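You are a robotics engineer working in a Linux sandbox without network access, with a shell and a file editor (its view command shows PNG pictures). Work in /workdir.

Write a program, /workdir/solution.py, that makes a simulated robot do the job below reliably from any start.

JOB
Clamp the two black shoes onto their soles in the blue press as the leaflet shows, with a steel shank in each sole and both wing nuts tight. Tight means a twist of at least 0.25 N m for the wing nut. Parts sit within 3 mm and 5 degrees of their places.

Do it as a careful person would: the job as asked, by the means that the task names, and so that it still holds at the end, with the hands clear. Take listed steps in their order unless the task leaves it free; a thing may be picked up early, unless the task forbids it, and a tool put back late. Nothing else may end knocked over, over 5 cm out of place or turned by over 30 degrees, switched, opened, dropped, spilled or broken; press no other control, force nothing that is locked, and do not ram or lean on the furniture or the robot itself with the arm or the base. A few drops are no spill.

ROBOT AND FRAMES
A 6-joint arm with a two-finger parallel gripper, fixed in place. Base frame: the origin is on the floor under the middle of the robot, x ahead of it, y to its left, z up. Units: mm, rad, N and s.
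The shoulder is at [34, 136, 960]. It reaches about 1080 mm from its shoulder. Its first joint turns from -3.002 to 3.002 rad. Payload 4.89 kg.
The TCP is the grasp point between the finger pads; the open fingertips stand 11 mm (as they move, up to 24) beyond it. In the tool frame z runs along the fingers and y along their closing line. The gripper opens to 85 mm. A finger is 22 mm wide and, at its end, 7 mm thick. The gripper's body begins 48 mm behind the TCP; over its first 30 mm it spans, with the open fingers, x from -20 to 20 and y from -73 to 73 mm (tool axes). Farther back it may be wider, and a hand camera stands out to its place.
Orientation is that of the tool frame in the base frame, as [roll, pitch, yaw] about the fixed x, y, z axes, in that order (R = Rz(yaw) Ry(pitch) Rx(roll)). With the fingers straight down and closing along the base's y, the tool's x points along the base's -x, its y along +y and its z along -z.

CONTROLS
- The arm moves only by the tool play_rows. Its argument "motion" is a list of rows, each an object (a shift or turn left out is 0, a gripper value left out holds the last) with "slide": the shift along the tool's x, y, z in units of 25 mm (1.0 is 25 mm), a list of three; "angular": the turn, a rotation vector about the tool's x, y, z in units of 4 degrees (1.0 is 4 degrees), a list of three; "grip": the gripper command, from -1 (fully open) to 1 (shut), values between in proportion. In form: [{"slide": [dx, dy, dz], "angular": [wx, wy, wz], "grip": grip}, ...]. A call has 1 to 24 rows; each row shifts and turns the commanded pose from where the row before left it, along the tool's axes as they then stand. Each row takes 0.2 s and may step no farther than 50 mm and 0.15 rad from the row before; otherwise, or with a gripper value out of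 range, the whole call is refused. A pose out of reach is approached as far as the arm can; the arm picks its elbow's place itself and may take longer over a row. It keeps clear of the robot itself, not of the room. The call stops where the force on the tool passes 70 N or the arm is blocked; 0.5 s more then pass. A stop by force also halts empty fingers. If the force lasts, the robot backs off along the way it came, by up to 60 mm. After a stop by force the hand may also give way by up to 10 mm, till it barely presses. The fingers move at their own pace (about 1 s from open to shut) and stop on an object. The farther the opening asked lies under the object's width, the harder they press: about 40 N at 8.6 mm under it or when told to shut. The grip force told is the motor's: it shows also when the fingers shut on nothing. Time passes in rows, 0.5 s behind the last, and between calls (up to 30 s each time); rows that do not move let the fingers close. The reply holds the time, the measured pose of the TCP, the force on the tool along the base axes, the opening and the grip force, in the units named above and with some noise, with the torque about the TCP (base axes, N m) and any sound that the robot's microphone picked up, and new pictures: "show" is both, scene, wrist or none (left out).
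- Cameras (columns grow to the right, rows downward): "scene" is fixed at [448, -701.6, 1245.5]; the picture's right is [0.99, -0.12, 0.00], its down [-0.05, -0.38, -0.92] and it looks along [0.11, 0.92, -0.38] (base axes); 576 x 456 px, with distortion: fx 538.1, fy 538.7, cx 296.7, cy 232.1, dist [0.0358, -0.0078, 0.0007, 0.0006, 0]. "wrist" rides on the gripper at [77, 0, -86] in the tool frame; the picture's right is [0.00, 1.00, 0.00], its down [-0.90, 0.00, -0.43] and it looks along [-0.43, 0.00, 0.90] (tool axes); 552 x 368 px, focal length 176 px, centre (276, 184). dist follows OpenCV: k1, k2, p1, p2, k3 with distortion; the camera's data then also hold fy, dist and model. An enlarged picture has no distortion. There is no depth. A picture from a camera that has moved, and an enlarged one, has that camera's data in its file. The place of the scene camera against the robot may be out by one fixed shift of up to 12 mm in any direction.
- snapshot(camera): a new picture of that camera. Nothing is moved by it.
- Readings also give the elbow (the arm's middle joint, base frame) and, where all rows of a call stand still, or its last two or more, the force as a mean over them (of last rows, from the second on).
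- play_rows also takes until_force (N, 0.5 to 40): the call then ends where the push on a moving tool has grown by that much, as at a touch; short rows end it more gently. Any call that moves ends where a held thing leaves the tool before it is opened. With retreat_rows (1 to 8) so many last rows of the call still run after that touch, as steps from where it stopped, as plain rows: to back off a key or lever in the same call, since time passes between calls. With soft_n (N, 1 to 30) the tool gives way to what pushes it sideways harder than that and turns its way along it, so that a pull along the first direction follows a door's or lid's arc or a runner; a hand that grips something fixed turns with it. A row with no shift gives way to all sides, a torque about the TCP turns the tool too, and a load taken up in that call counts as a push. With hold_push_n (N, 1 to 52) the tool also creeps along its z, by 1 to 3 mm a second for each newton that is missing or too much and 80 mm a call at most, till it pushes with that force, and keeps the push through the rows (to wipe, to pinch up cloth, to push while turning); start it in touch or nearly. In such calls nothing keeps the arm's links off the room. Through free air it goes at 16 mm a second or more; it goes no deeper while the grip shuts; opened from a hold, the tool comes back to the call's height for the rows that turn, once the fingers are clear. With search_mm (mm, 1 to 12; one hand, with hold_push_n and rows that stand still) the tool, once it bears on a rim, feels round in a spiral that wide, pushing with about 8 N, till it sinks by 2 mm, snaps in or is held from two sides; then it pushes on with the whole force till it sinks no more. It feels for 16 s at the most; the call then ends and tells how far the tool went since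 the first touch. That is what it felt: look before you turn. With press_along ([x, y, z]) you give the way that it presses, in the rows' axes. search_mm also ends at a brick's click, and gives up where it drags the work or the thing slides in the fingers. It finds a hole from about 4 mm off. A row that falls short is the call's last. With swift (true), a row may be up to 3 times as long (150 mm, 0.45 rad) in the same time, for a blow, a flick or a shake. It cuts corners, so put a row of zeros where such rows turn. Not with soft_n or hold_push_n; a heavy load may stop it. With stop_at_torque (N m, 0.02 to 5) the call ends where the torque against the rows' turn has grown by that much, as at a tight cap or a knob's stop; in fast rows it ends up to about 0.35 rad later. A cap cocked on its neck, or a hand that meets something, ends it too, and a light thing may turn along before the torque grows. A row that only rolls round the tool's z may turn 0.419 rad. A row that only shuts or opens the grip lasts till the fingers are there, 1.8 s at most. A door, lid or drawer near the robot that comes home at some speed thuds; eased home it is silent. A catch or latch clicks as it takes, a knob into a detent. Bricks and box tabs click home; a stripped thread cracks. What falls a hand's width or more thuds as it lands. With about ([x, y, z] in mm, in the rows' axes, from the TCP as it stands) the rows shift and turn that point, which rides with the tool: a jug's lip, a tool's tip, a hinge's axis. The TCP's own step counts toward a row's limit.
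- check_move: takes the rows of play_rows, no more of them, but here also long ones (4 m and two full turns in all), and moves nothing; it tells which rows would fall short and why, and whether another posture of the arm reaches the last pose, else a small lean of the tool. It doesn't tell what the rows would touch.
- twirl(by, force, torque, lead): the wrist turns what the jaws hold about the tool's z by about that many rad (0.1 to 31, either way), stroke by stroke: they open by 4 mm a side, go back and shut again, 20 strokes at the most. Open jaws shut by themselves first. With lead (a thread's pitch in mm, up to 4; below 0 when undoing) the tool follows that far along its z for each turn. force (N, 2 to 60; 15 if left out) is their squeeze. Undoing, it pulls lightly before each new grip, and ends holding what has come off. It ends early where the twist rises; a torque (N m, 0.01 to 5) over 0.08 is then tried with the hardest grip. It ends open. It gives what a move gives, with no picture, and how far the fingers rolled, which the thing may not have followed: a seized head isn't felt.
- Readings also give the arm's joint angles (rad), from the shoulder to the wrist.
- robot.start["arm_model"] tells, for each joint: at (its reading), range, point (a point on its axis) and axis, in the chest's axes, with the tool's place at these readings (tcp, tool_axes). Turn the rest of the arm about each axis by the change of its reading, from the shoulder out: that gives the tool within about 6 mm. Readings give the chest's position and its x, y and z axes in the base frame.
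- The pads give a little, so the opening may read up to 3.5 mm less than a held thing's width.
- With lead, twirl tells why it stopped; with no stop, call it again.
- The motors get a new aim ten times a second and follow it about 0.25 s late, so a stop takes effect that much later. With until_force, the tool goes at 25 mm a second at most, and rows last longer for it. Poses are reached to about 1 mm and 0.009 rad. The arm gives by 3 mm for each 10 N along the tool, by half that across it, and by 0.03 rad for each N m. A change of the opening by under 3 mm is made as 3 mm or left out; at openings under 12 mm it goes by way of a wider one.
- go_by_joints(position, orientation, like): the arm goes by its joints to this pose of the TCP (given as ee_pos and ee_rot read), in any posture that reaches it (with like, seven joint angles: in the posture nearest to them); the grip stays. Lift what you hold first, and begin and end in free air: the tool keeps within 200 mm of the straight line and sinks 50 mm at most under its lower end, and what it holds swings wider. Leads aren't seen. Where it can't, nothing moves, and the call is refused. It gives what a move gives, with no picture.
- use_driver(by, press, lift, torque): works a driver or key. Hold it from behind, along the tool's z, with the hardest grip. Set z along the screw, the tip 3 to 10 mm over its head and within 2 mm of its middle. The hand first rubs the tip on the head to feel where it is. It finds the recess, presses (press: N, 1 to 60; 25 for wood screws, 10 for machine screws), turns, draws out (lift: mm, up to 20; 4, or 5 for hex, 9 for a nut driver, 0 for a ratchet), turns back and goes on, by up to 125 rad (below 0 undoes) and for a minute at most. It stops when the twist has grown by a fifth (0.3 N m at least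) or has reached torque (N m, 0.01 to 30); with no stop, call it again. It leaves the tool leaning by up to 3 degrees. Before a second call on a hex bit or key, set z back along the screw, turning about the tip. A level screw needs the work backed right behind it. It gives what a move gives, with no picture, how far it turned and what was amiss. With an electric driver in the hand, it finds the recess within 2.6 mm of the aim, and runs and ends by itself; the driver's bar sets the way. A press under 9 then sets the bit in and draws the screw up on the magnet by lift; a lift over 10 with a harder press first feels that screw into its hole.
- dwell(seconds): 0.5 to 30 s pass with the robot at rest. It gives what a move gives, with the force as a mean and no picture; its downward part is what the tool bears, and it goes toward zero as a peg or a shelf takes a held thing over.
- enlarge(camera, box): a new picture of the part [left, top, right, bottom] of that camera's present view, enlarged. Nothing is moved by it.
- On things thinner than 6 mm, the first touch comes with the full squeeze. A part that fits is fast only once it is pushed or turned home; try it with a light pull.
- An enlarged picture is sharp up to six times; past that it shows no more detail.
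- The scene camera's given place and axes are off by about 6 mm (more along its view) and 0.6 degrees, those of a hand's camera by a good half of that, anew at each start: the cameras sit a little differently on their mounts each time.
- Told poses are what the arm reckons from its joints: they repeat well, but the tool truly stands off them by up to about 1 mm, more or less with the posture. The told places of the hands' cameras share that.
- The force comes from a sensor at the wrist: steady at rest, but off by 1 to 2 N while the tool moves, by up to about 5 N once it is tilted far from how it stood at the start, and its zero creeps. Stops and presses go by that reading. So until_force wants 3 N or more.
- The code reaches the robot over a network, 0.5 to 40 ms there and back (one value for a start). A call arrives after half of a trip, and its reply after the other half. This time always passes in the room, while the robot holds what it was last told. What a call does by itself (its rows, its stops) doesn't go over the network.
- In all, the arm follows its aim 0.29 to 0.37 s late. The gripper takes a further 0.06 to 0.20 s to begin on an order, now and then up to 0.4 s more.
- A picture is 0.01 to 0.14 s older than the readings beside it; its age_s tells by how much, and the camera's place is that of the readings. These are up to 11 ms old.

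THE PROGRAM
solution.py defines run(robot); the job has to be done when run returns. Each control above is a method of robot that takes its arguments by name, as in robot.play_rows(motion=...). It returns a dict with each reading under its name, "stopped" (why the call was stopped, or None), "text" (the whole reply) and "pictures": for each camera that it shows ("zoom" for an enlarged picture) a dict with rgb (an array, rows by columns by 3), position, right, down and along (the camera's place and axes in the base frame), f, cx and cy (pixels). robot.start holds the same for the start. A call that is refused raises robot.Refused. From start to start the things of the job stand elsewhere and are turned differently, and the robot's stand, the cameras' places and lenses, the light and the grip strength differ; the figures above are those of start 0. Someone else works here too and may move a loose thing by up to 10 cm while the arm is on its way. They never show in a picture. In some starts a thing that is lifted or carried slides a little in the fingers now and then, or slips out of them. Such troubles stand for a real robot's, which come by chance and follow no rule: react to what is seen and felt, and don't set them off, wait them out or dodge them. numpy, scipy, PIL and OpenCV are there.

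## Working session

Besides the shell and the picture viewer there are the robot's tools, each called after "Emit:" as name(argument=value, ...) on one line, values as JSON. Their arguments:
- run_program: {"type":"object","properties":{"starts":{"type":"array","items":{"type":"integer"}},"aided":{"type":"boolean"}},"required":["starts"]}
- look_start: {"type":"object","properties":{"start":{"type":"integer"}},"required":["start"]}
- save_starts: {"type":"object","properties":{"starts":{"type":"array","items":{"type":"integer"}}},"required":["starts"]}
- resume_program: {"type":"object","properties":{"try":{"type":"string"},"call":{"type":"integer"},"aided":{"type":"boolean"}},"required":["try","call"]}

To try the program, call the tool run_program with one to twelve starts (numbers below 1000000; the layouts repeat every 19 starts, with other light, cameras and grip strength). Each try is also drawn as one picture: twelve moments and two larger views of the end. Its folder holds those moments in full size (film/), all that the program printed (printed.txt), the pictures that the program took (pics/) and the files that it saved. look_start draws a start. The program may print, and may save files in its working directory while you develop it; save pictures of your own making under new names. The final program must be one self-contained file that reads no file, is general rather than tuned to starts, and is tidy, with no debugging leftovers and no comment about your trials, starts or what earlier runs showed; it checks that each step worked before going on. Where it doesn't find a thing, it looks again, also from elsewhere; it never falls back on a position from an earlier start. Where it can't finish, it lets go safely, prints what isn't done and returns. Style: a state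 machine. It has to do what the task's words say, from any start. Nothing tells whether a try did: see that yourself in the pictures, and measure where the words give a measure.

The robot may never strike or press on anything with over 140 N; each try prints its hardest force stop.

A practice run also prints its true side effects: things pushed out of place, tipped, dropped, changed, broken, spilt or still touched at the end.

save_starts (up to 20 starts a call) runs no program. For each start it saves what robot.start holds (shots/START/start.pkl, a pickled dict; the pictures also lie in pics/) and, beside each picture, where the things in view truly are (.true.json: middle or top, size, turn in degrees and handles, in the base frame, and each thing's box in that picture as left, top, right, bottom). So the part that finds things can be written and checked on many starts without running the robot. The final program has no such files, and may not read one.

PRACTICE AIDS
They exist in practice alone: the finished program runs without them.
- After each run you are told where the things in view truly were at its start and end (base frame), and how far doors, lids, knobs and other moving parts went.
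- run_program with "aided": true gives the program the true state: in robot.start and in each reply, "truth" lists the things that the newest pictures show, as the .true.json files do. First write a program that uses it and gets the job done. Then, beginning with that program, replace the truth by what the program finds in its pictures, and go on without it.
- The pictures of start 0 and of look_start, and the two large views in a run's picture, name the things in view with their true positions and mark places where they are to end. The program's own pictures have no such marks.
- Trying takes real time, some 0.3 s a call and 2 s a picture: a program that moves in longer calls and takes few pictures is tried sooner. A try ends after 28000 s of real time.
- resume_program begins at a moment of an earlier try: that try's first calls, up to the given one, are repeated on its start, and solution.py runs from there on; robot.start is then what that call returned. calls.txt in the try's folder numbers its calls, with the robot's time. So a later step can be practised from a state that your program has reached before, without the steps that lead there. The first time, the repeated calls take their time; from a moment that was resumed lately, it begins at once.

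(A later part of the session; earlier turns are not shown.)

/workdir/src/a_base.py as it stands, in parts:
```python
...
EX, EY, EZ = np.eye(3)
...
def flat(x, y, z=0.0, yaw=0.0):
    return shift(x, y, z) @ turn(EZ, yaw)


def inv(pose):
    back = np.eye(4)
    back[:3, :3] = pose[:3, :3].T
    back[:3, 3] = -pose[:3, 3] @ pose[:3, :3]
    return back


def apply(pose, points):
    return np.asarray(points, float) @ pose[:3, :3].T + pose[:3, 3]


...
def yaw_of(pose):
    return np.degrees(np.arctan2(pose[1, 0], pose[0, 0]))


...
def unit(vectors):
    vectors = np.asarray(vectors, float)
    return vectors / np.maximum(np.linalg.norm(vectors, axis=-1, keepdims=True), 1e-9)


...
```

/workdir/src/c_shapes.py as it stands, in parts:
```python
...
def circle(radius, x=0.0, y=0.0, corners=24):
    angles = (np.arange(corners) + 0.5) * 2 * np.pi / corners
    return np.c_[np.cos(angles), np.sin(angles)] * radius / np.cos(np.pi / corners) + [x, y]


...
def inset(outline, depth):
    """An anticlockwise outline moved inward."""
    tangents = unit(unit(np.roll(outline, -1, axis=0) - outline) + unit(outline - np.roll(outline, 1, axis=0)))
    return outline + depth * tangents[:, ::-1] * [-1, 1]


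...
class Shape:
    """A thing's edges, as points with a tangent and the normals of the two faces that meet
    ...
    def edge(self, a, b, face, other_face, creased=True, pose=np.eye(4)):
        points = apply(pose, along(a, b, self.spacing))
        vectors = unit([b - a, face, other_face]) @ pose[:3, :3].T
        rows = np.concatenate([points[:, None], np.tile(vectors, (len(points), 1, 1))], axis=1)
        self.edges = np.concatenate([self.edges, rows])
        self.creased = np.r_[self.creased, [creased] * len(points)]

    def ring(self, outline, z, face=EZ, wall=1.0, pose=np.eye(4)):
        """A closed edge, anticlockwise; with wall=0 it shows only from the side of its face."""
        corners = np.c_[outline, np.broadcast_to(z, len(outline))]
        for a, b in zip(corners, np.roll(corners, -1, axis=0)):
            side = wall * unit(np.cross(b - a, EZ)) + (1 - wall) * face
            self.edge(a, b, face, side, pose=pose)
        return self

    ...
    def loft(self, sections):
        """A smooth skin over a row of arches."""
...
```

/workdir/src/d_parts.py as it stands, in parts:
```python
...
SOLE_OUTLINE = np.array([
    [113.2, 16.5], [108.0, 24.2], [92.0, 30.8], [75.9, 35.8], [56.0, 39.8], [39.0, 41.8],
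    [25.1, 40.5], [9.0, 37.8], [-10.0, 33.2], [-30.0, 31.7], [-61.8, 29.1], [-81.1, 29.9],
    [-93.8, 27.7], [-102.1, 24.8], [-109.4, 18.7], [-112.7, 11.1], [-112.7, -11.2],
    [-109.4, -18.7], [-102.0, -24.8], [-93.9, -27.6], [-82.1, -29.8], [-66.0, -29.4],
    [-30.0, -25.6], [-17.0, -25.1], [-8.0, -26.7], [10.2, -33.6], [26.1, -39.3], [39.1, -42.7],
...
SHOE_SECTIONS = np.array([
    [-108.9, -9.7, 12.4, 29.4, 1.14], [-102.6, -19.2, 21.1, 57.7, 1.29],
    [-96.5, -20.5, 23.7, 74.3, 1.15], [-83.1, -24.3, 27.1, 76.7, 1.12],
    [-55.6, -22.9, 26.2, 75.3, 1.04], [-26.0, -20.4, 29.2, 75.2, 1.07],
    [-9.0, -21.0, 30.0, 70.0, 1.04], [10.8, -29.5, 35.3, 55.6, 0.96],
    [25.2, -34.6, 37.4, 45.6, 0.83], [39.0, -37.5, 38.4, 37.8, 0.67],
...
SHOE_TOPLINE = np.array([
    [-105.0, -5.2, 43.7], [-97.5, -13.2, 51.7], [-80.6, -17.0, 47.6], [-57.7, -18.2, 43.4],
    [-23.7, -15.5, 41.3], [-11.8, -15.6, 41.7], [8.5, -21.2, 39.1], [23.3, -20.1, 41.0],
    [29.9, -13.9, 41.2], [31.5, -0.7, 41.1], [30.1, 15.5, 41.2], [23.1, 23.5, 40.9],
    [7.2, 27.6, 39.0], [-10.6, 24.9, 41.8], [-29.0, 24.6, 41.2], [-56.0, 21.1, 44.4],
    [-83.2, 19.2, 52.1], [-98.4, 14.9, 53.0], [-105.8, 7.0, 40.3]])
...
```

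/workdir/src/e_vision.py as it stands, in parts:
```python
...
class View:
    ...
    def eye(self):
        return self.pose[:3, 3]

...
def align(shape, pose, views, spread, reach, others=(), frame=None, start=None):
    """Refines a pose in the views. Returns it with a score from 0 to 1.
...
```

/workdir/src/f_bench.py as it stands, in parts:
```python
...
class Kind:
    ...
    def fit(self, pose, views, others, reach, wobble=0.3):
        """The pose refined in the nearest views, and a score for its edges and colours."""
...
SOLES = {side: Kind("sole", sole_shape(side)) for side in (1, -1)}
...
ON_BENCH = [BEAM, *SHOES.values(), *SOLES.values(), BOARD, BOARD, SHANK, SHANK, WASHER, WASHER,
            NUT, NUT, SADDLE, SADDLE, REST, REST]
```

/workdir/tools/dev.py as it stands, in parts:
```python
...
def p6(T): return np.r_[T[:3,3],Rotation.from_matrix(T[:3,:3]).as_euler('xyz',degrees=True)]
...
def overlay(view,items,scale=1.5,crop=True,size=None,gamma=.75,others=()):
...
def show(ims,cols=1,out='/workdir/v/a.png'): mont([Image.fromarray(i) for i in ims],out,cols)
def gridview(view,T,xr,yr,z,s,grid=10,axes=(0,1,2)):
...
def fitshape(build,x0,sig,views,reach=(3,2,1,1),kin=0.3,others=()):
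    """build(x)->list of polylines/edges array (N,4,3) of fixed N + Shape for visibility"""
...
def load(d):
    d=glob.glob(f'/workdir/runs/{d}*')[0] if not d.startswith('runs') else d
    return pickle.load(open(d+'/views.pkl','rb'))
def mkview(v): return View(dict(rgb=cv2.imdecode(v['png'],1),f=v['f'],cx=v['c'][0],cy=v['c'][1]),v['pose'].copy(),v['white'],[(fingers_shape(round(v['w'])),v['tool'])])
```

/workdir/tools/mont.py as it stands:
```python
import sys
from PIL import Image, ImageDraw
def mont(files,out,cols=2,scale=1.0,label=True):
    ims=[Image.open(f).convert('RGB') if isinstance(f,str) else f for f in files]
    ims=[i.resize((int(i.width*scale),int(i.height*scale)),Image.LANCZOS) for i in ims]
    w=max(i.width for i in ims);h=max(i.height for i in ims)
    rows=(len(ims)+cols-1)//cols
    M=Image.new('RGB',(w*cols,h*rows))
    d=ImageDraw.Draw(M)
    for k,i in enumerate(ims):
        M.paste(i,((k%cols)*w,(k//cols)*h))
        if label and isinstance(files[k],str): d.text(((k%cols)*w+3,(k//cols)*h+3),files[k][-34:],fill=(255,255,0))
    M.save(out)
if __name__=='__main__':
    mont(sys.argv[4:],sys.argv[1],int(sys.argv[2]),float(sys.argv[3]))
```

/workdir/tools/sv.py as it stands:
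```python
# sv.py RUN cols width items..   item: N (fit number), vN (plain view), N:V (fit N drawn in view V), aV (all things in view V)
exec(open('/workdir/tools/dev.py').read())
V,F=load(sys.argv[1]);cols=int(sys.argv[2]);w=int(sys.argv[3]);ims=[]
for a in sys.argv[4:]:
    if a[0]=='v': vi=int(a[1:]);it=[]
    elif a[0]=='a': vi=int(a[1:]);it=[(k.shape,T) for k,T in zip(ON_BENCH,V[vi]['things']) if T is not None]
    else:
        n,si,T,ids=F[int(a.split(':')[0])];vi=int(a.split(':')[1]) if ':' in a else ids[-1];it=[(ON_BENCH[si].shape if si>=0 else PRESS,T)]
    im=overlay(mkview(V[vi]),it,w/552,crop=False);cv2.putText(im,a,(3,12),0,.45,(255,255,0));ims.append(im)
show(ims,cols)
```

Emit:
run_program(starts=[16], aided=true)

```text
start 16: the program ran to its end; ended at 208 s after 141 calls; force stops 0; side effects: none; picture: runs/013_start16/film.png
truly, at the start (base frame, mm): left gum cup sole middle [306.0, 581.0, 746.0], turned 45.0 degrees; left black shoe without sole middle [244.0, 678.0, 777.0], turned 44.0 degrees; press saddle middle [147.0, 751.0, 777.0], turned 53.0 degrees; steel shank middle [95.0, 560.0, 759.0], turned -45.0 degrees; press washer middle [155.0, 500.0, 759.0], turned -45.0 degrees; right gum cup sole middle [670.0, 217.0, 746.0], turned 45.0 degrees; right black shoe without sole middle [750.0, 139.0, 777.0], turned 44.0 degrees; press saddle middle [909.0, 128.0, 752.0], turned 31.0 degrees; steel shank middle [523.0, 110.0, 759.0], turned -45.0 degrees; press washer middle [583.0, 51.0, 759.0], turned -45.0 degrees; press beam middle [314.0, 474.0, 749.0], turned 45.0 degrees; wing nut middle [73.0, 512.0, 751.0], turned -57.0 degrees; wing nut middle [652.0, 137.0, 751.0], turned -135.0 degrees; right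 hardware board middle [570.0, 64.0, 752.0], turned -45.0 degrees; leaflet middle [603.0, 514.0, 873.0], turned -45.0 degrees
truly, at the end (base frame, mm): left gum cup sole middle [307.0, 580.0, 746.0], turned 44.0 degrees; left black shoe without sole middle [246.0, 677.0, 777.0], turned 44.0 degrees; press saddle middle [147.0, 751.0, 777.0], turned 53.0 degrees; steel shank middle [95.0, 560.0, 759.0], turned -45.0 degrees; press washer middle [155.0, 500.0, 759.0], turned -45.0 degrees; right gum cup sole middle [670.0, 217.0, 746.0], turned 45.0 degrees; right black shoe without sole middle [750.0, 139.0, 777.0], turned 44.0 degrees; press saddle middle [909.0, 128.0, 752.0], turned 31.0 degrees; steel shank middle [523.0, 110.0, 759.0], turned -45.0 degrees; press washer middle [583.0, 51.0, 759.0], turned -45.0 degrees; press beam middle [314.0, 474.0, 749.0], turned 45.0 degrees; wing nut middle [652.0, 137.0, 751.0], turned -135.0 degrees; left saddle rest middle [148.0, 752.0, 766.0], turned 53.0 degrees; left hardware board middle [142.0, 513.0, 752.0], turned -45.0 degrees; leaflet middle [603.0, 514.0, 873.0], turned -45.0 degrees
truly, parts that move: far heel flap of the upper turns from 110 (shut) to 0 (open) degrees: -0 at the start, -0 to -0 on the way, -0 at the end; heel end flap of the upper turns from 110 (shut) to 0 (open) degrees: -0 at the start, -0 to -0 on the way, -0 at the end
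```

```bash
cd /workdir && tail -n +18 runs/013*/log.txt
```

```text
 37   #17 polish sole v [7] 64.1 257.6 0.4 -0.4 -0.1 0.0 s=0.79 | err [-0.8 -0.2  0.4] 0.1 tilt 0
 38    play  3.7 257.9 91.7 -0.8 -0.5 0.3 w 72.5 ff 0.0 F [-0.2  1.1  0.3] M [-0.13, -0.03, 0.02] 
 41   #18 fit sole v [8] 64.2 257.8 0.2 -0.2 -0.1 -0.1 s=0.79 | err [-0.7 -0.   0.1] -0.0 tilt 0
 42    play {'until_force': 8} 4.6 257.2 21.5 -0.4 -0.2 -0.3 w 72.5 ff 0.0 F [-0.1  0.9  0.7] M [-0.14, -0.01, 0.02] 
 44   #19 fit sole v [9] 64.6 257.8 0.2 -0.2 -0.2 -0.1 s=0.77 | err [-0.3 -0.1  0.1] -0.1 tilt 0
 45    play  4.3 257.2 22.5 -0.3 -0.2 0.3 w 57.3 ff 6.3 F [-0.3  0.8  1.9] M [-0.09, -0.06, 0.03] 
 47    play {'show': 'none'} 4.2 257.4 29.6 -0.3 -0.2 0.3 w 56.9 ff 5.4 F [-0.3  1.5 -1. ] M [-0.23, -0.04, 0.01] 
 49 view 10 3
 51    play  4.4 257.6 22.5 -0.4 -0.2 -0.1 w 55.4 ff 8.4 F [-0.8  1.   4.2] M [-0.18, 0.0, 0.01] 
 53    play {'show': 'none'} 4.1 257.3 29.3 -0.4 -0.2 -0.1 w 55.4 ff 8.4 F [ 0.2  0.8 -0.2] M [-0.06, 0.02, 0.0] 
 55 view 11 6
 57    play  4.0 257.8 22.4 -0.4 -0.2 0.0 w 53.0 ff 15.2 F [-0.6  0.6  3.7] M [-0.11, 0.07, 0.02] 
 59    play {'show': 'none'} 3.5 257.4 29.0 -0.4 -0.1 0.0 w 53.0 ff 15.5 F [-0.2  0.9 -0.9] M [-0.16, 0.03, 0.01] 
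 61 view 12 9
 63    play  4.3 257.5 22.6 -0.4 -0.1 0.1 w 52.3 ff 22.8 F [-1.   0.9  4. ] M [-0.23, -0.08, 0.05] 
 65    play {'show': 'none'} 4.1 257.7 29.4 -0.4 -0.1 0.1 w 51.9 ff 23.0 F [-0.2  0.9 -1. ] M [-0.17, 0.01, 0.02] 
 67 view 13 13
 69    play  4.1 257.7 22.9 -0.4 0.0 0.1 w 51.1 ff 34.3 F [-1.   0.7  3. ] M [-0.15, -0.11, 0.05] 
 71    play {'show': 'none'} 4.4 257.7 29.0 -0.4 0.0 0.1 w 51.1 ff 34.8 F [-0.3  0.7 -1.1] M [-0.11, 0.0, 0.02] 
 73 view 14 90
 75    play  4.4 257.6 22.9 -0.4 0.0 0.1 w 72.5 ff 0.1 F [-0.1  0.6  0.1] M [-0.12, 0.04, 0.05] 
 76    play {'show': 'none'} 4.4 257.6 22.8 -0.4 0.0 0.1 w 72.5 ff 0.1 F [-0.1  0.6  0.1] M [-0.09, -0.01, 0.04] 
 80   #20 polish shoe v [15] 90.4 370.1 0.9 1.6 -0.5 -0.6 s=0.68 | err [ 0.9 -0.6  2.3] 0.5 tilt 0
 84   #21 fit shoe v [16] 91.3 370.1 0.5 1.7 -0.6 -0.5 s=0.79 | err [ 1.7 -0.6  1.8] 0.5 tilt 0
 87   #22 fit shoe v [17] 90.9 369.0 1.1 0.9 -0.9 -0.7 s=0.59 | err [ 1.2 -1.2  2.4] 0.4 tilt 0
 91   #23 fit shoe v [18] 90.8 370.1 1.0 1.1 -0.8 -0.4 s=0.71 | err [ 1.1 -0.2  2.4] 0.6 tilt 0
 94   #24 fit shoe v [19] 91.0 369.4 0.1 1.0 -1.0 -0.5 s=0.71 | err [ 1.2 -0.9  1.4] 0.6 tilt 0
 97   #25 fit shoe v [20] 91.5 369.3 0.3 0.6 -0.6 -0.7 s=0.56 | err [ 1.9 -0.7  1.7] 0.4 tilt 0
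100   #26 fit shoe v [21] 90.1 369.8 1.0 0.9 -0.4 -0.4 s=0.67 | err [ 0.7 -0.4  2.4] 0.7 tilt 0
102    play  33.7 367.5 107.0 1.6 -0.5 -0.5 w 65.1 ff 0.0 F [-0.1  1.  -0.1] M [-0.13, 0.04, 0.03] 
105   #27 fit shoe v [22] 90.4 369.3 1.1 0.7 -0.5 -0.5 s=0.62 | err [ 0.9 -0.7  2.4] 0.6 tilt 0
106    play {'until_force': 8} 33.8 369.9 35.9 1.6 -0.4 -0.5 w 65.1 ff 0.1 F [-0.4  0.6  0.7] M [-0.09, -0.05, 0.05] 
108   #28 fit shoe v [23] 90.0 369.4 1.0 0.2 -0.3 -0.2 s=0.51 | err [ 0.7 -0.2  2.4] 0.8 tilt 0
109    play  33.9 369.3 36.6 1.8 -0.5 -0.4 w 50.3 ff 19.0 F [-0.4  1.4  1.2] M [-0.18, 0.11, 0.09] 
111    play {'show': 'none'} 34.8 369.5 43.0 1.7 -0.5 -0.5 w 50.3 ff 18.3 F [-0.1  1.  -2.1] M [-0.23, -0.04, 0.0] 
113 view 24 3
115    play  34.4 369.5 36.5 1.8 -0.5 -0.4 w 50.3 ff 30.5 F [-0.3  1.7  0.1] M [-0.3, 0.04, 0.01] 
117    play {'show': 'none'} 34.4 369.5 44.4 1.7 -0.5 -0.3 w 50.3 ff 30.4 F [-0.2  0.8 -3.1] M [-0.1, 0.0, 0.01] 
119 view 25 6
121    play  33.9 369.5 36.6 1.7 -0.6 -0.5 w 49.9 ff 38.0 F [-0.   1.  -0.1] M [-0.2, 0.01, 0.04] 
123    play {'show': 'none'} 33.9 369.8 44.1 1.7 -0.4 -0.7 w 49.9 ff 38.0 F [ 0.   0.8 -2.9] M [-0.14, 0.17, 0.02] 
125 view 26 9
127    play  33.8 369.8 36.5 1.6 -0.7 -0.5 w 49.9 ff 38.5 F [-0.2  0.9 -1.3] M [-0.18, -0.04, 0.03] 
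129    play {'show': 'none'} 33.7 370.0 44.2 1.7 -0.4 -0.7 w 49.9 ff 38.2 F [-0.2  0.6 -3.5] M [-0.11, 0.12, 0.01] 
131 view 27 13
133    play  33.7 369.9 37.1 1.6 -0.8 -0.7 w 49.9 ff 38.2 F [-0.9  1.  -0.6] M [-0.17, -0.08, 0.04] 
135    play {'show': 'none'} 33.9 369.0 44.1 1.7 -0.4 -0.7 w 49.9 ff 37.8 F [-0.3  1.2 -3.3] M [-0.19, 0.06, 0.01] 
137 view 28 90
139    play  34.4 370.2 35.8 1.5 -0.4 -0.5 w 65.1 ff 0.1 F [-0.3  0.8  0.4] M [-0.12, -0.01, 0.03] 
140    play {'show': 'none'} 34.4 370.2 35.8 1.5 -0.4 -0.5 w 65.1 ff 0.1 F [-0.1  0.8  0.5] M [-0.13, -0.03, 0.04] 
141 cpu 42
```

```bash
cd /workdir && cat > /tmp/t.py <<'E'
exec(open('/workdir/tools/dev.py').read())
import copy
V,F=load('013')
K=SOLES[1]
v=mkview(V[9]);r=K.fit(flat(65,257.4,0),[v],[],2)
ih=inv(V[9]['tool'])@r[0]
for i in (10,11,12,13,14):
    v=mkview(V[i]);tool=V[i]['tool'];R=[]
    for sc in np.arange(.8,1.01,.02):
        S=copy.copy(K.shape);S.edges=S.edges.copy();S.edges[:,0,1]*=sc
        r=align(S,tool@ih,[v],np.r_[2,.7,2,np.radians([1,2,1])],1.5,[],tool)
        R.append((r[1],sc,p6(r[0])))
    print(V[i]['w']);[print('  ',*r) for r in sorted(R,key=lambda r:-r[0])[:3]]
    print([ (apply(inv(V[i]['frame']),t['centre']),t['yaw']-yaw_of(V[i]['frame']),t['tilt'],t['foot_top_z']) for t in V[i]['truth'] if 'left gum' in t['name']])
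for i in range(23,29):    print([ (apply(inv(V[i]['frame']),t['centre']),t['yaw']-yaw_of(V[i]['frame']),t['tilt'],t['foot_top_z']) for t in V[i]['truth'] if 'left black' in t['name']])
E
python3 /tmp/t.py; python3 tools/sv.py 013 3 600 21 22 23 24 25 26 20 28 v28
```

```text
56.9
   0.7710669538822496 0.9200000000000002 [ 64.13 256.68   5.25   0.64   2.13   0.36]
   0.7571263891353608 0.9400000000000002 [ 65.06 256.44   4.53  -0.62   1.3    0.35]
   0.7458144212842989 0.9000000000000001 [ 63.22 256.41   5.84   0.78   3.05   0.09]
[(array([ 64.89, 255.82,   9.93]), np.float64(-0.0423098008694609), 2, [740.0, 761.0])]
55.4
   0.7989853182398549 0.9000000000000001 [ 64.03 255.68   4.88   0.64   1.95  -0.51]
   0.7767293911549259 0.8800000000000001 [ 63.12 255.43   5.4    0.75   2.89  -0.77]
   0.7733689353362309 0.9200000000000002 [ 65.02 255.41   4.12  -0.65   1.    -0.54]
[(array([ 64.18, 255.11,   9.93]), np.float64(-1.042309800869461), 2, [740.0, 761.0])]
53.0
   0.8019363008538941 0.8800000000000001 [ 64.2  255.57   6.27  -0.66  -0.53  -0.56]
   0.7678562726291986 0.8600000000000001 [ 63.19 255.76   7.07  -0.12   0.46  -0.5 ]
   0.7576496986206108 0.9000000000000001 [ 64.98 255.39   5.33   0.39  -1.43  -0.76]
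[(array([ 64.18, 255.11,  11.93]), np.float64(-1.042309800869461), 0, [746.0, 758.0])]
51.9
   0.7919544628135516 0.8600000000000001 [ 64.67 255.88   6.76  -0.68  -0.43  -0.51]
   0.7787553791587396 0.8800000000000001 [ 65.53 255.7    5.85   0.19  -1.29  -0.71]
   0.7626434403722006 0.8400000000000001 [ 63.73 255.88   7.46  -0.01   0.54  -0.62]
[(array([ 64.18, 255.11,  11.93]), np.float64(-1.042309800869461), 0, [746.0, 758.0])]
51.1
   0.7898593839285208 0.8400000000000001 [ 64.63 255.96   6.4   -0.7   -0.16  -0.51]
   0.7646730779439891 0.8600000000000001 [ 65.48 255.72   5.69  -0.93  -1.08  -0.64]
   0.7543819184630315 0.8200000000000001 [ 63.74 255.94   7.09  -0.62   0.78  -0.57]
[(array([ 64.89, 255.82,  11.93]), np.float64(-1.042309800869461), 0, [746.0, 758.0])]
[(array([ 89.73, 369.64,  36.93]), np.float64(-1.042309800869461), 0, [740.0, 815.0])]
[(array([ 91.85, 367.52,  41.93]), np.float64(-1.042309800869461), 2, [740.0, 824.0])]
[(array([ 91.14, 366.81,  42.93]), np.float64(-1.042309800869461), 3, [740.0, 825.0])]
[(array([ 90.43, 367.52,  43.93]), np.float64(-1.042309800869461), 1, [746.0, 823.0])]
[(array([ 90.43, 367.52,  43.93]), np.float64(-1.042309800869461), 1, [745.0, 823.0])]
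[(array([ 90.43, 366.11,  43.93]), np.float64(-1.042309800869461), 1, [745.0, 823.0])]
```

View /workdir/v/a.png

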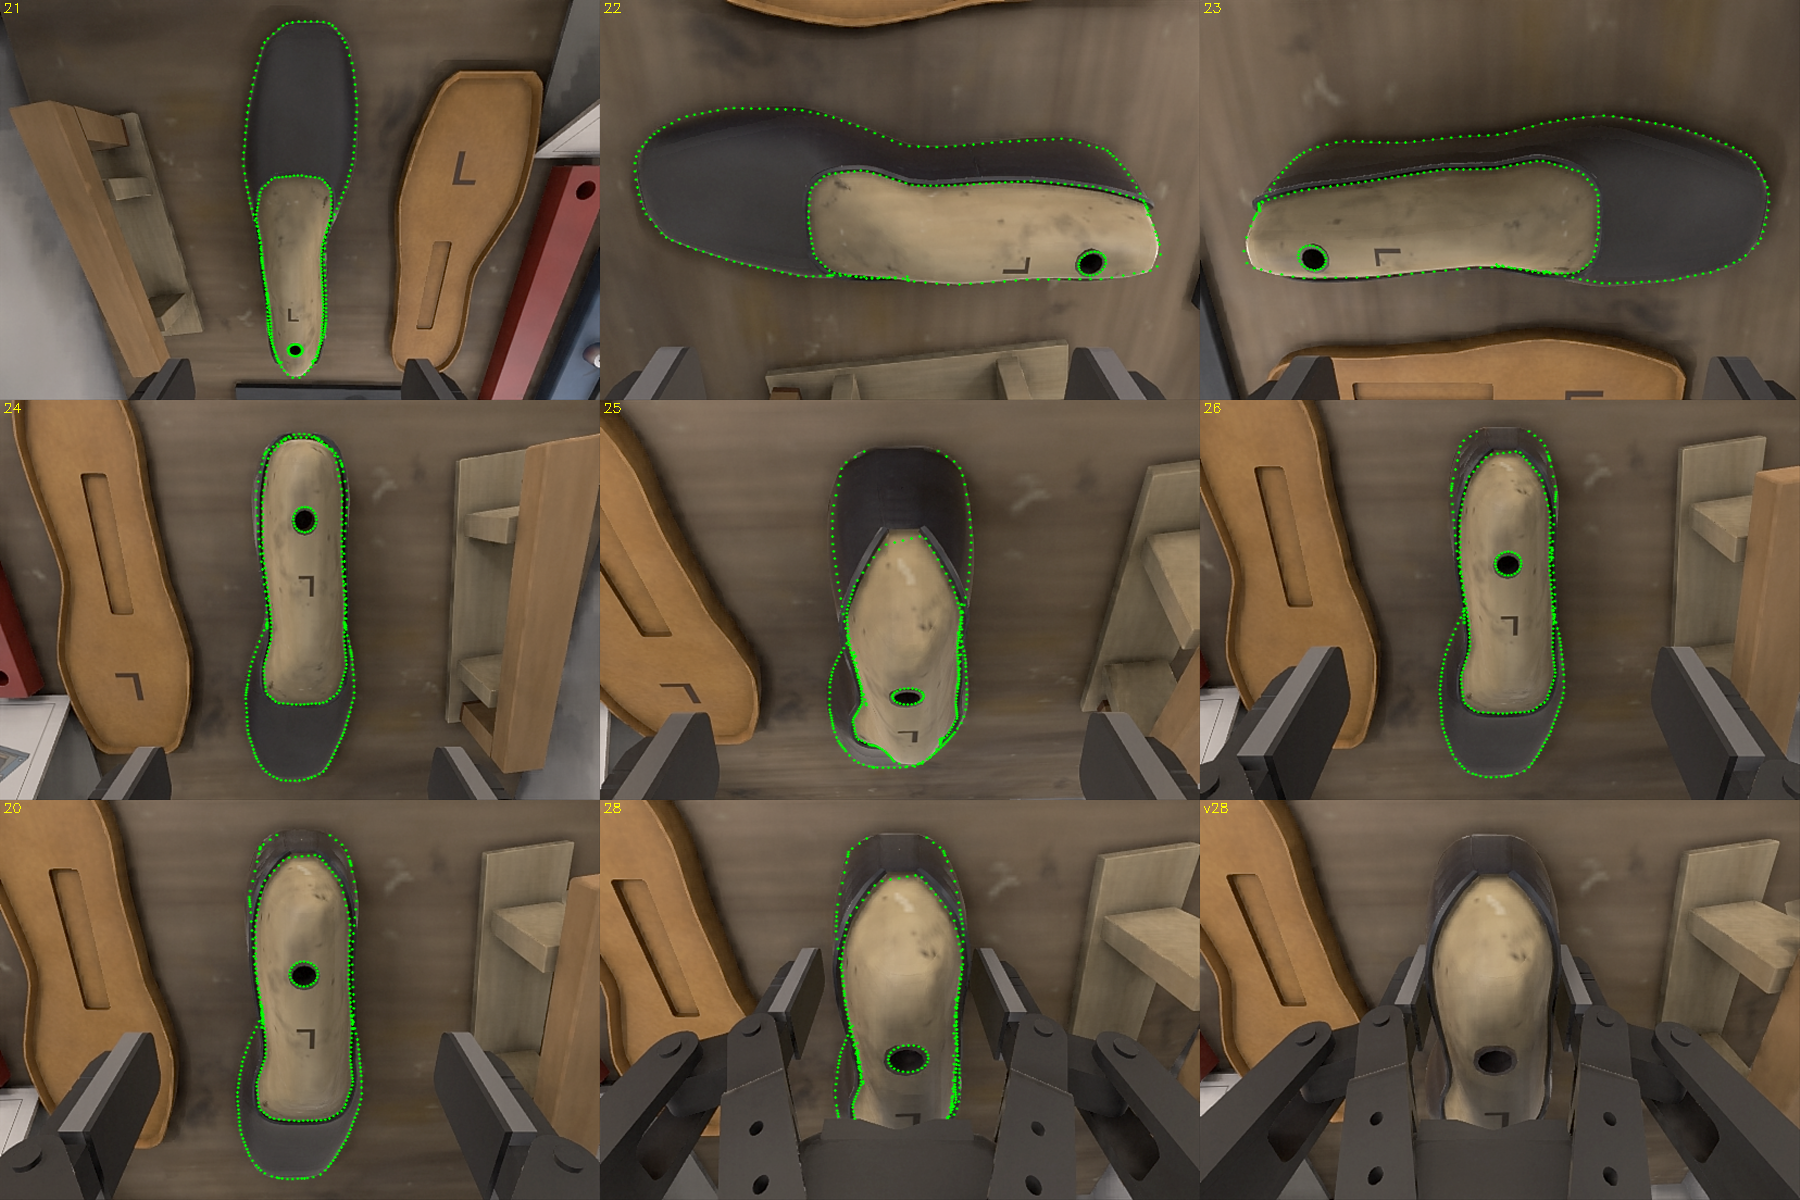

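```bash
cd /workdir && cat > /tmp/t.py <<'E'
exec(open('/workdir/tools/dev.py').read())
V,F=load('013')
T=flat(89.9,369.7,0,-0.7)
views=[mkview(V[i]) for i in range(15,24)]
for v in views:
    v.pose=inv(T)@v.pose;v.blockers=[(s,inv(T)@p) for s,p in v.blockers]
o=inset(SOLE_OUTLINE,3.4)-[.25,0]
print(o.min(0),o.max(0))
xs=np.array([-109.2,-104,-96,-82,-58,-28,-10,10,25,39,70,92,103,109.3])
left=np.interp(xs,*o[:16][::-1].T);right=np.interp(xs,*o[16:].T)
print(np.c_[xs,right,left].T)
ims=[gridview(views[i],np.eye(4),(-120,120),(-50,50),0,3.6,grid=0) for i in (2,3,1,5)]
ims=[(255*(im/255)**.55).astype(np.uint8) for im in ims]
for im in ims:
    for p in o: cv2.circle(im,(int((p[0]+120)*3.6),int((50-p[1])*3.6)),1,(0,255,0),-1)
ims+=[overlay(views[i],[],1.55,gamma=.55) for i in (6,2)]
show(ims,2)
E
python3 /tmp/t.py
```

```text
[-109.62  -39.5 ] [109.7  38.4]
[[-109.2  -104.    -96.    -82.    -58.    -28.    -10.     10.     25.     39.     70.     92.    103.    109.3 ]
 [ -11.47  -19.05  -23.39  -26.41  -25.11  -22.12  -22.95  -29.98  -35.39  -39.25  -38.39  -34.35  -30.32  -24.77]
 [  11.39   19.09   23.45   26.36   26.03   28.46   29.82   34.56   37.08   38.37   33.47   27.04   22.61   16.09]]
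```

View /workdir/v/a.png

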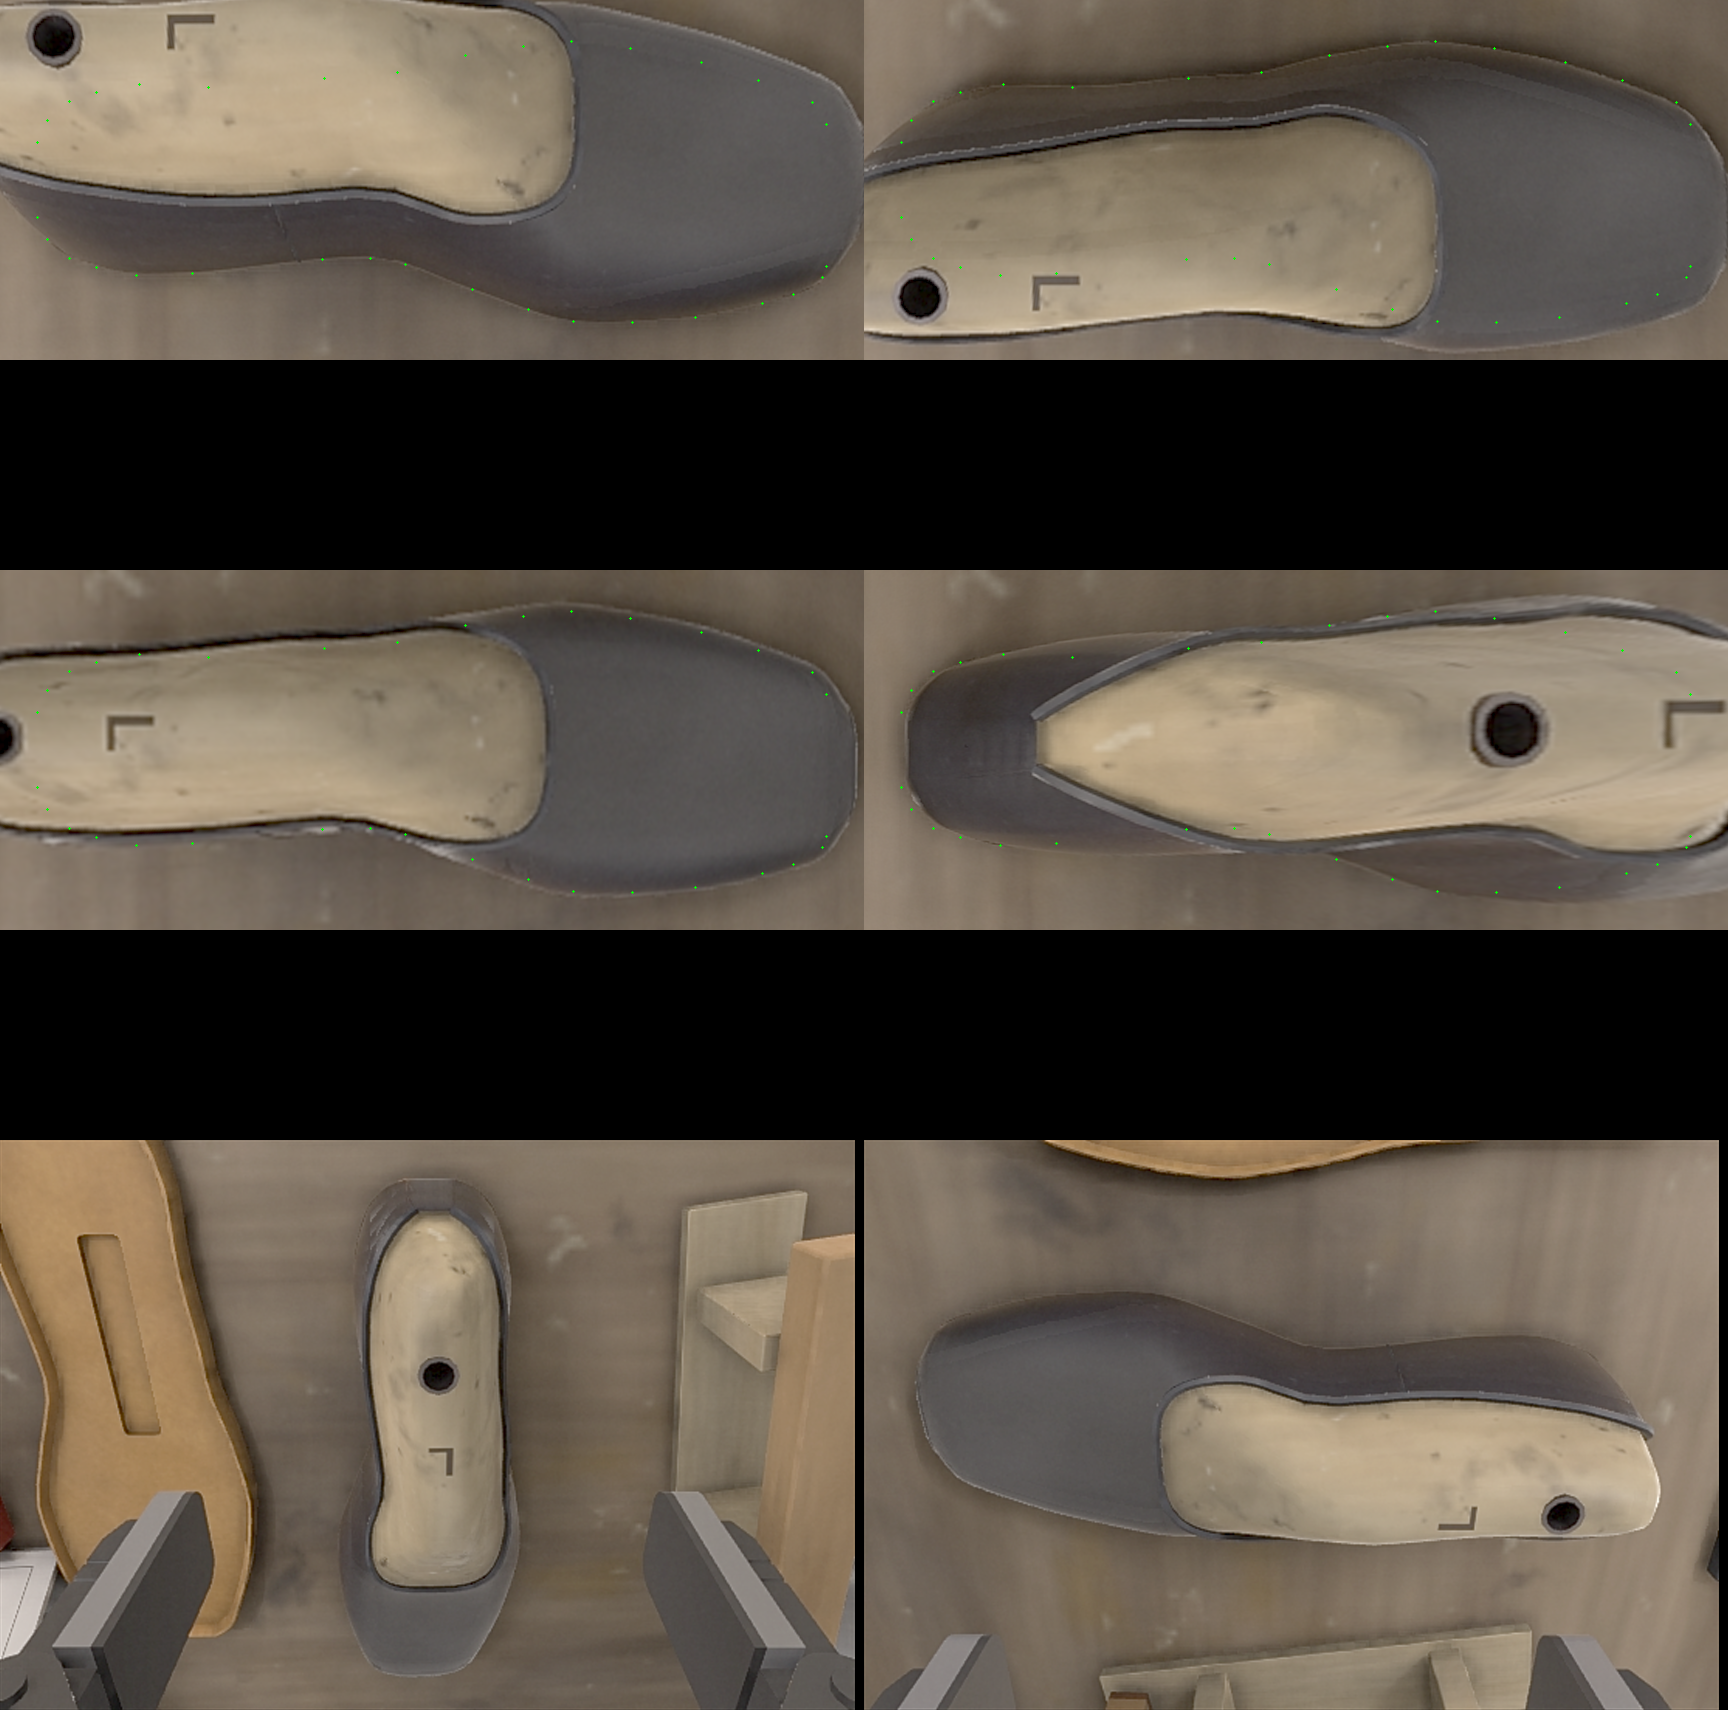

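```bash
cd /workdir && cat > /tmp/t.py <<'E'
exec(open('/workdir/tools/dev.py').read())
V,F=load('013')
T=flat(89.9,369.7,0,-0.7)
views=[mkview(V[i]) for i in [5,6,*range(15,24)]]
for v in views:
    v.pose=inv(T)@v.pose;v.blockers=[(s,inv(T)@p) for s,p in v.blockers]
others=[(k.shape,inv(T)@p) for k,p in zip(ON_BENCH,V[7]['things']) if k.name in('saddle','rest')]
o=inset(SOLE_OUTLINE,3.3)-[.25,0]
xs=np.array([-109.6,-104,-96,-82,-58,-28,-10,10,25,39,70,92,103,109.7])
left=np.interp(xs,*o[:16][::-1].T);right=np.interp(xs,*o[16:].T)
h=np.interp(xs,SHOE_SECTIONS[:,0],SHOE_SECTIONS[:,3]);h[3:6]=75;h[1]=56;h[2]=72
pw=np.interp(xs,SHOE_SECTIONS[:,0],SHOE_SECTIONS[:,4]).clip(0,.9)
n=len(xs);nt=len(SHOE_TOPLINE)
def build(x):
    sec=x[:3*n].reshape(3,n);top=x[3*n:3*n+3*nt].reshape(nt,3);hx,hy,hz,r0,r1=x[-5:]
    angles = np.linspace(0, np.pi, 13)
    across, up = np.cos(angles), np.abs(np.sin(angles))
    arches=[np.c_[np.full(13,xx),(l+r+(l-r)*np.sign(across)*np.abs(across)**p)/2,hh*up**q] for xx,r,l,hh,p,q in zip(xs,right,left,*sec)]
    shape=Shape(3).loft(np.array(arches));shape.spacing=2
    for a, b in zip(top, np.roll(top, -1, axis=0)):
        face = unit(np.cross(b - a, EZ)) + 2 * EZ
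        shape.edge(a, b, face, face)
    return shape.ring(circle(r0,hx,hy),hz,wall=0).ring(circle(r1,hx,hy),hz,wall=0)
x0=np.r_[h,pw,pw,SHOE_TOPLINE.ravel()+np.tile([.8,0,.7],nt),-71.8,1,75.2,4.7,3.5]
x=fitshape(build,x0,np.r_[[1.5]*n,[.06]*2*n,[1.]*3*nt,1,1,.5,.3,.3],views,reach=(2,1.2,.7),others=others,kin=.2)
sec=x[:3*n].reshape(3,n)
print(np.round(np.c_[xs,right,left,sec.T],2).tolist());print(np.round(x[3*n:-5].reshape(nt,3),1).tolist(),x[-5:])
np.save('/tmp/shoe2.npy',np.r_[np.c_[xs,right,left,sec.T].ravel(),x[3*n:]])
S=build(x)
show([overlay(views[i],[(S,np.eye(4))],size=(560,560),gamma=.55) for i in (3,4,5,6,7,10)],3)
E
python3 /tmp/t.py
```

```text
rms px 0.5792529237420835 w 0.8121957578592581 kin 0.5233065296364755
[[-109.6, -10.8, 10.7, 27.95, 0.92, 0.92], [-104.0, -19.17, 19.21, 52.65, 0.98, 1.0], [-96.0, -23.5, 23.55, 71.69, 0.98, 0.99], [-82.0, -26.51, 26.46, 73.0, 0.96, 0.91], [-58.0, -25.21, 26.13, 73.78, 0.91, 0.88], [-28.0, -22.22, 28.56, 71.43, 0.98, 0.9], [-10.0, -23.05, 29.92, 70.34, 1.05, 1.02], [10.0, -30.09, 34.67, 57.4, 0.98, 1.0], [25.0, -35.49, 37.18, 46.52, 0.81, 0.82], [39.0, -39.35, 38.47, 38.13, 0.69, 0.61], [70.0, -38.49, 33.57, 31.17, 0.69, 0.63], [92.0, -34.46, 27.14, 28.29, 0.7, 0.69], [103.0, -30.43, 22.72, 24.1, 0.61, 0.64], [109.7, -24.07, 15.67, 19.94, 0.65, 0.66]]
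[[-104.4, -4.9, 43.1], [-97.4, -14.1, 53.4], [-80.4, -18.4, 50.8], [-56.5, -19.4, 44.2], [-22.4, -16.5, 41.1], [-11.3, -16.7, 42.5], [9.4, -22.1, 39.1], [23.9, -21.1, 41.5], [30.5, -14.7, 41.7], [32.1, -0.5, 41.5], [30.4, 15.2, 41.8], [23.3, 22.7, 41.2], [7.9, 26.5, 39.0], [-10.2, 23.8, 42.1], [-28.7, 23.4, 41.3], [-55.4, 19.9, 44.7], [-83.3, 17.7, 52.0], [-98.4, 13.6, 53.6], [-105.2, 5.4, 39.6]] [-71.98  -0.07  75.08   4.04   4.02]
```

View /workdir/v/a.png

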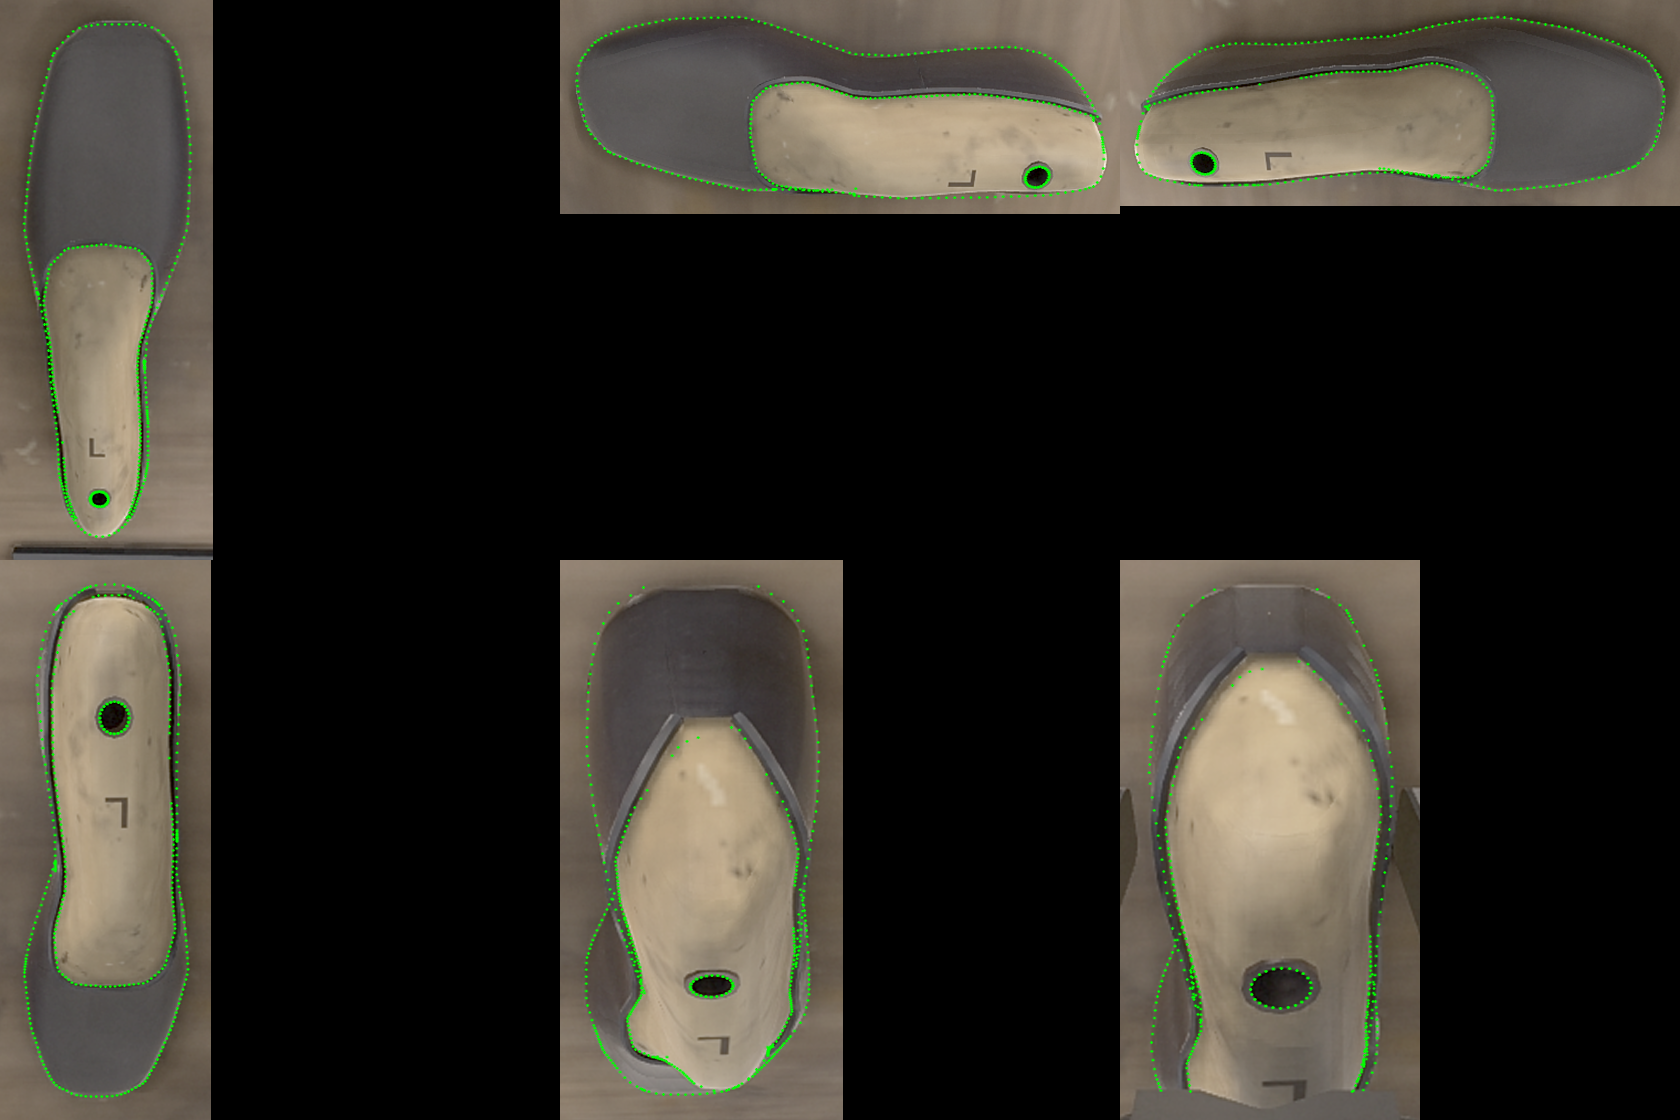

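```bash
cd /workdir && cat > /tmp/t.py <<'E'
exec(open('/workdir/tools/dev.py').read())
V,F=load('013')
T=flat(89.9,369.7,0,-0.7)
views=[mkview(V[i]) for i in [4,5,6,*range(15,24)]]
for v in views:
    v.pose=inv(T)@v.pose;v.blockers=[(s,inv(T)@p) for s,p in v.blockers]
others=[(k.shape,inv(T)@p) for k,p in zip(ON_BENCH,V[7]['things']) if k.name in('saddle','rest')]
o=inset(SOLE_OUTLINE,3.3)-[.25,0]
xs=np.array([-109.6,-104,-96,-82,-58,-28,-10,10,25,39,70,92,103,109.7])
left=np.interp(xs,*o[:16][::-1].T);right=np.interp(xs,*o[16:].T)
n=len(xs);nt=len(SHOE_TOPLINE)
old=np.load('/tmp/shoe2.npy');h=old[:6*n].reshape(n,6)[:,3];h[3:6]=75;top0=old[6*n:-5].reshape(nt,3)
top0[0]=[-102.5,-4.5,53];top0[-1]=[-102.5,4.5,53];top0[1]=[-96,-12.5,52];top0[-2]=[-96,12.5,52]
bl=np.array([0,0,0,0,0,0,0,.2,.6,1,1,1,1,1.])
t=np.array([0,.15,.35,.55,.75,.9,.975,1])
def build(x):
    hs,bs=x[:2*n].reshape(2,n);pa,pb=x[2*n:2*n+14].reshape(2,7);top=x[2*n+14:].reshape(nt,3)
    arches=[]
    for xx,r,l,hh,b in zip(xs,right,left,hs,bs):
        w=pa+(pb-pa)*b;w=np.r_[w,0,-w[::-1]]
        arches.append(np.c_[np.full(15,xx),(l+r+(l-r)*w)/2,hh*np.r_[t,t[-2::-1]]])
    shape=Shape(3).loft(np.array(arches));shape.spacing=2
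    shape.solids=[s+[0,0,0,1] for s in shape.solids]
    for a, b in zip(top, np.roll(top, -1, axis=0)):
        face = unit(np.cross(b - a, EZ)) + 2 * EZ
        shape.edge(a, b, face, face)
    shape.spacing=.5
    return shape.ring(circle(4,-72,0),75,wall=0).ring(circle(5,-72,0),75,wall=0)
x0=np.r_[h,bl,1,.99,.93,.82,.64,.45,.26,1,1,.96,.88,.72,.48,.25,top0.ravel()]
x=fitshape(build,x0,np.r_[[1.5]*3,[.2]*3,[1.5]*8,[.15]*n,[.04]*14,[1.]*3*nt],views,reach=(2,1.2,.7),others=others,kin=.15)
np.set_printoptions(precision=3)
print(x[:2*n].reshape(2,n),x[2*n:2*n+14].reshape(2,7));print(np.round(x[2*n+14:].reshape(nt,3),1).tolist())
S=build(x)
show([overlay(views[i],[(S,np.eye(4))],size=(560,560),gamma=.55) for i in (4,7,8,11)]+[np.rot90(overlay(views[i],[(S,np.eye(4))],size=(560,560),gamma=.55)) for i in (5,6)],6)
E
python3 /tmp/t.py
```

```text
rms px 0.5953978531070468 w 0.808018582239303 kin 0.44207423834332804
[[27.367 51.323 72.378 74.981 74.955 74.961 70.015 57.003 47.95  39.132 29.616 29.679 24.884 20.721]
 [-0.038 -0.022 -0.141 -0.013 -0.07  -0.042  0.084  0.338  0.588  1.096  1.064  1.039  1.176  1.055]] [[0.977 0.998 0.914 0.801 0.618 0.4   0.254]
 [0.998 1.005 0.968 0.931 0.774 0.597 0.225]]
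[[-102.8, -4.9, 53.4], [-97.6, -14.0, 52.8], [-81.1, -18.3, 52.2], [-56.1, -19.3, 44.2], [-21.9, -16.4, 41.0], [-11.3, -16.6, 42.6], [9.5, -22.0, 38.9], [23.4, -21.0, 41.6], [30.2, -15.1, 41.8], [32.1, -0.4, 41.6], [30.3, 15.2, 41.9], [23.2, 22.8, 41.3], [7.9, 26.5, 39.0], [-10.6, 23.8, 42.1], [-29.3, 23.4, 41.1], [-55.7, 19.9, 44.6], [-83.8, 17.7, 52.1], [-97.0, 14.0, 52.7], [-102.4, 6.7, 52.6]]
```

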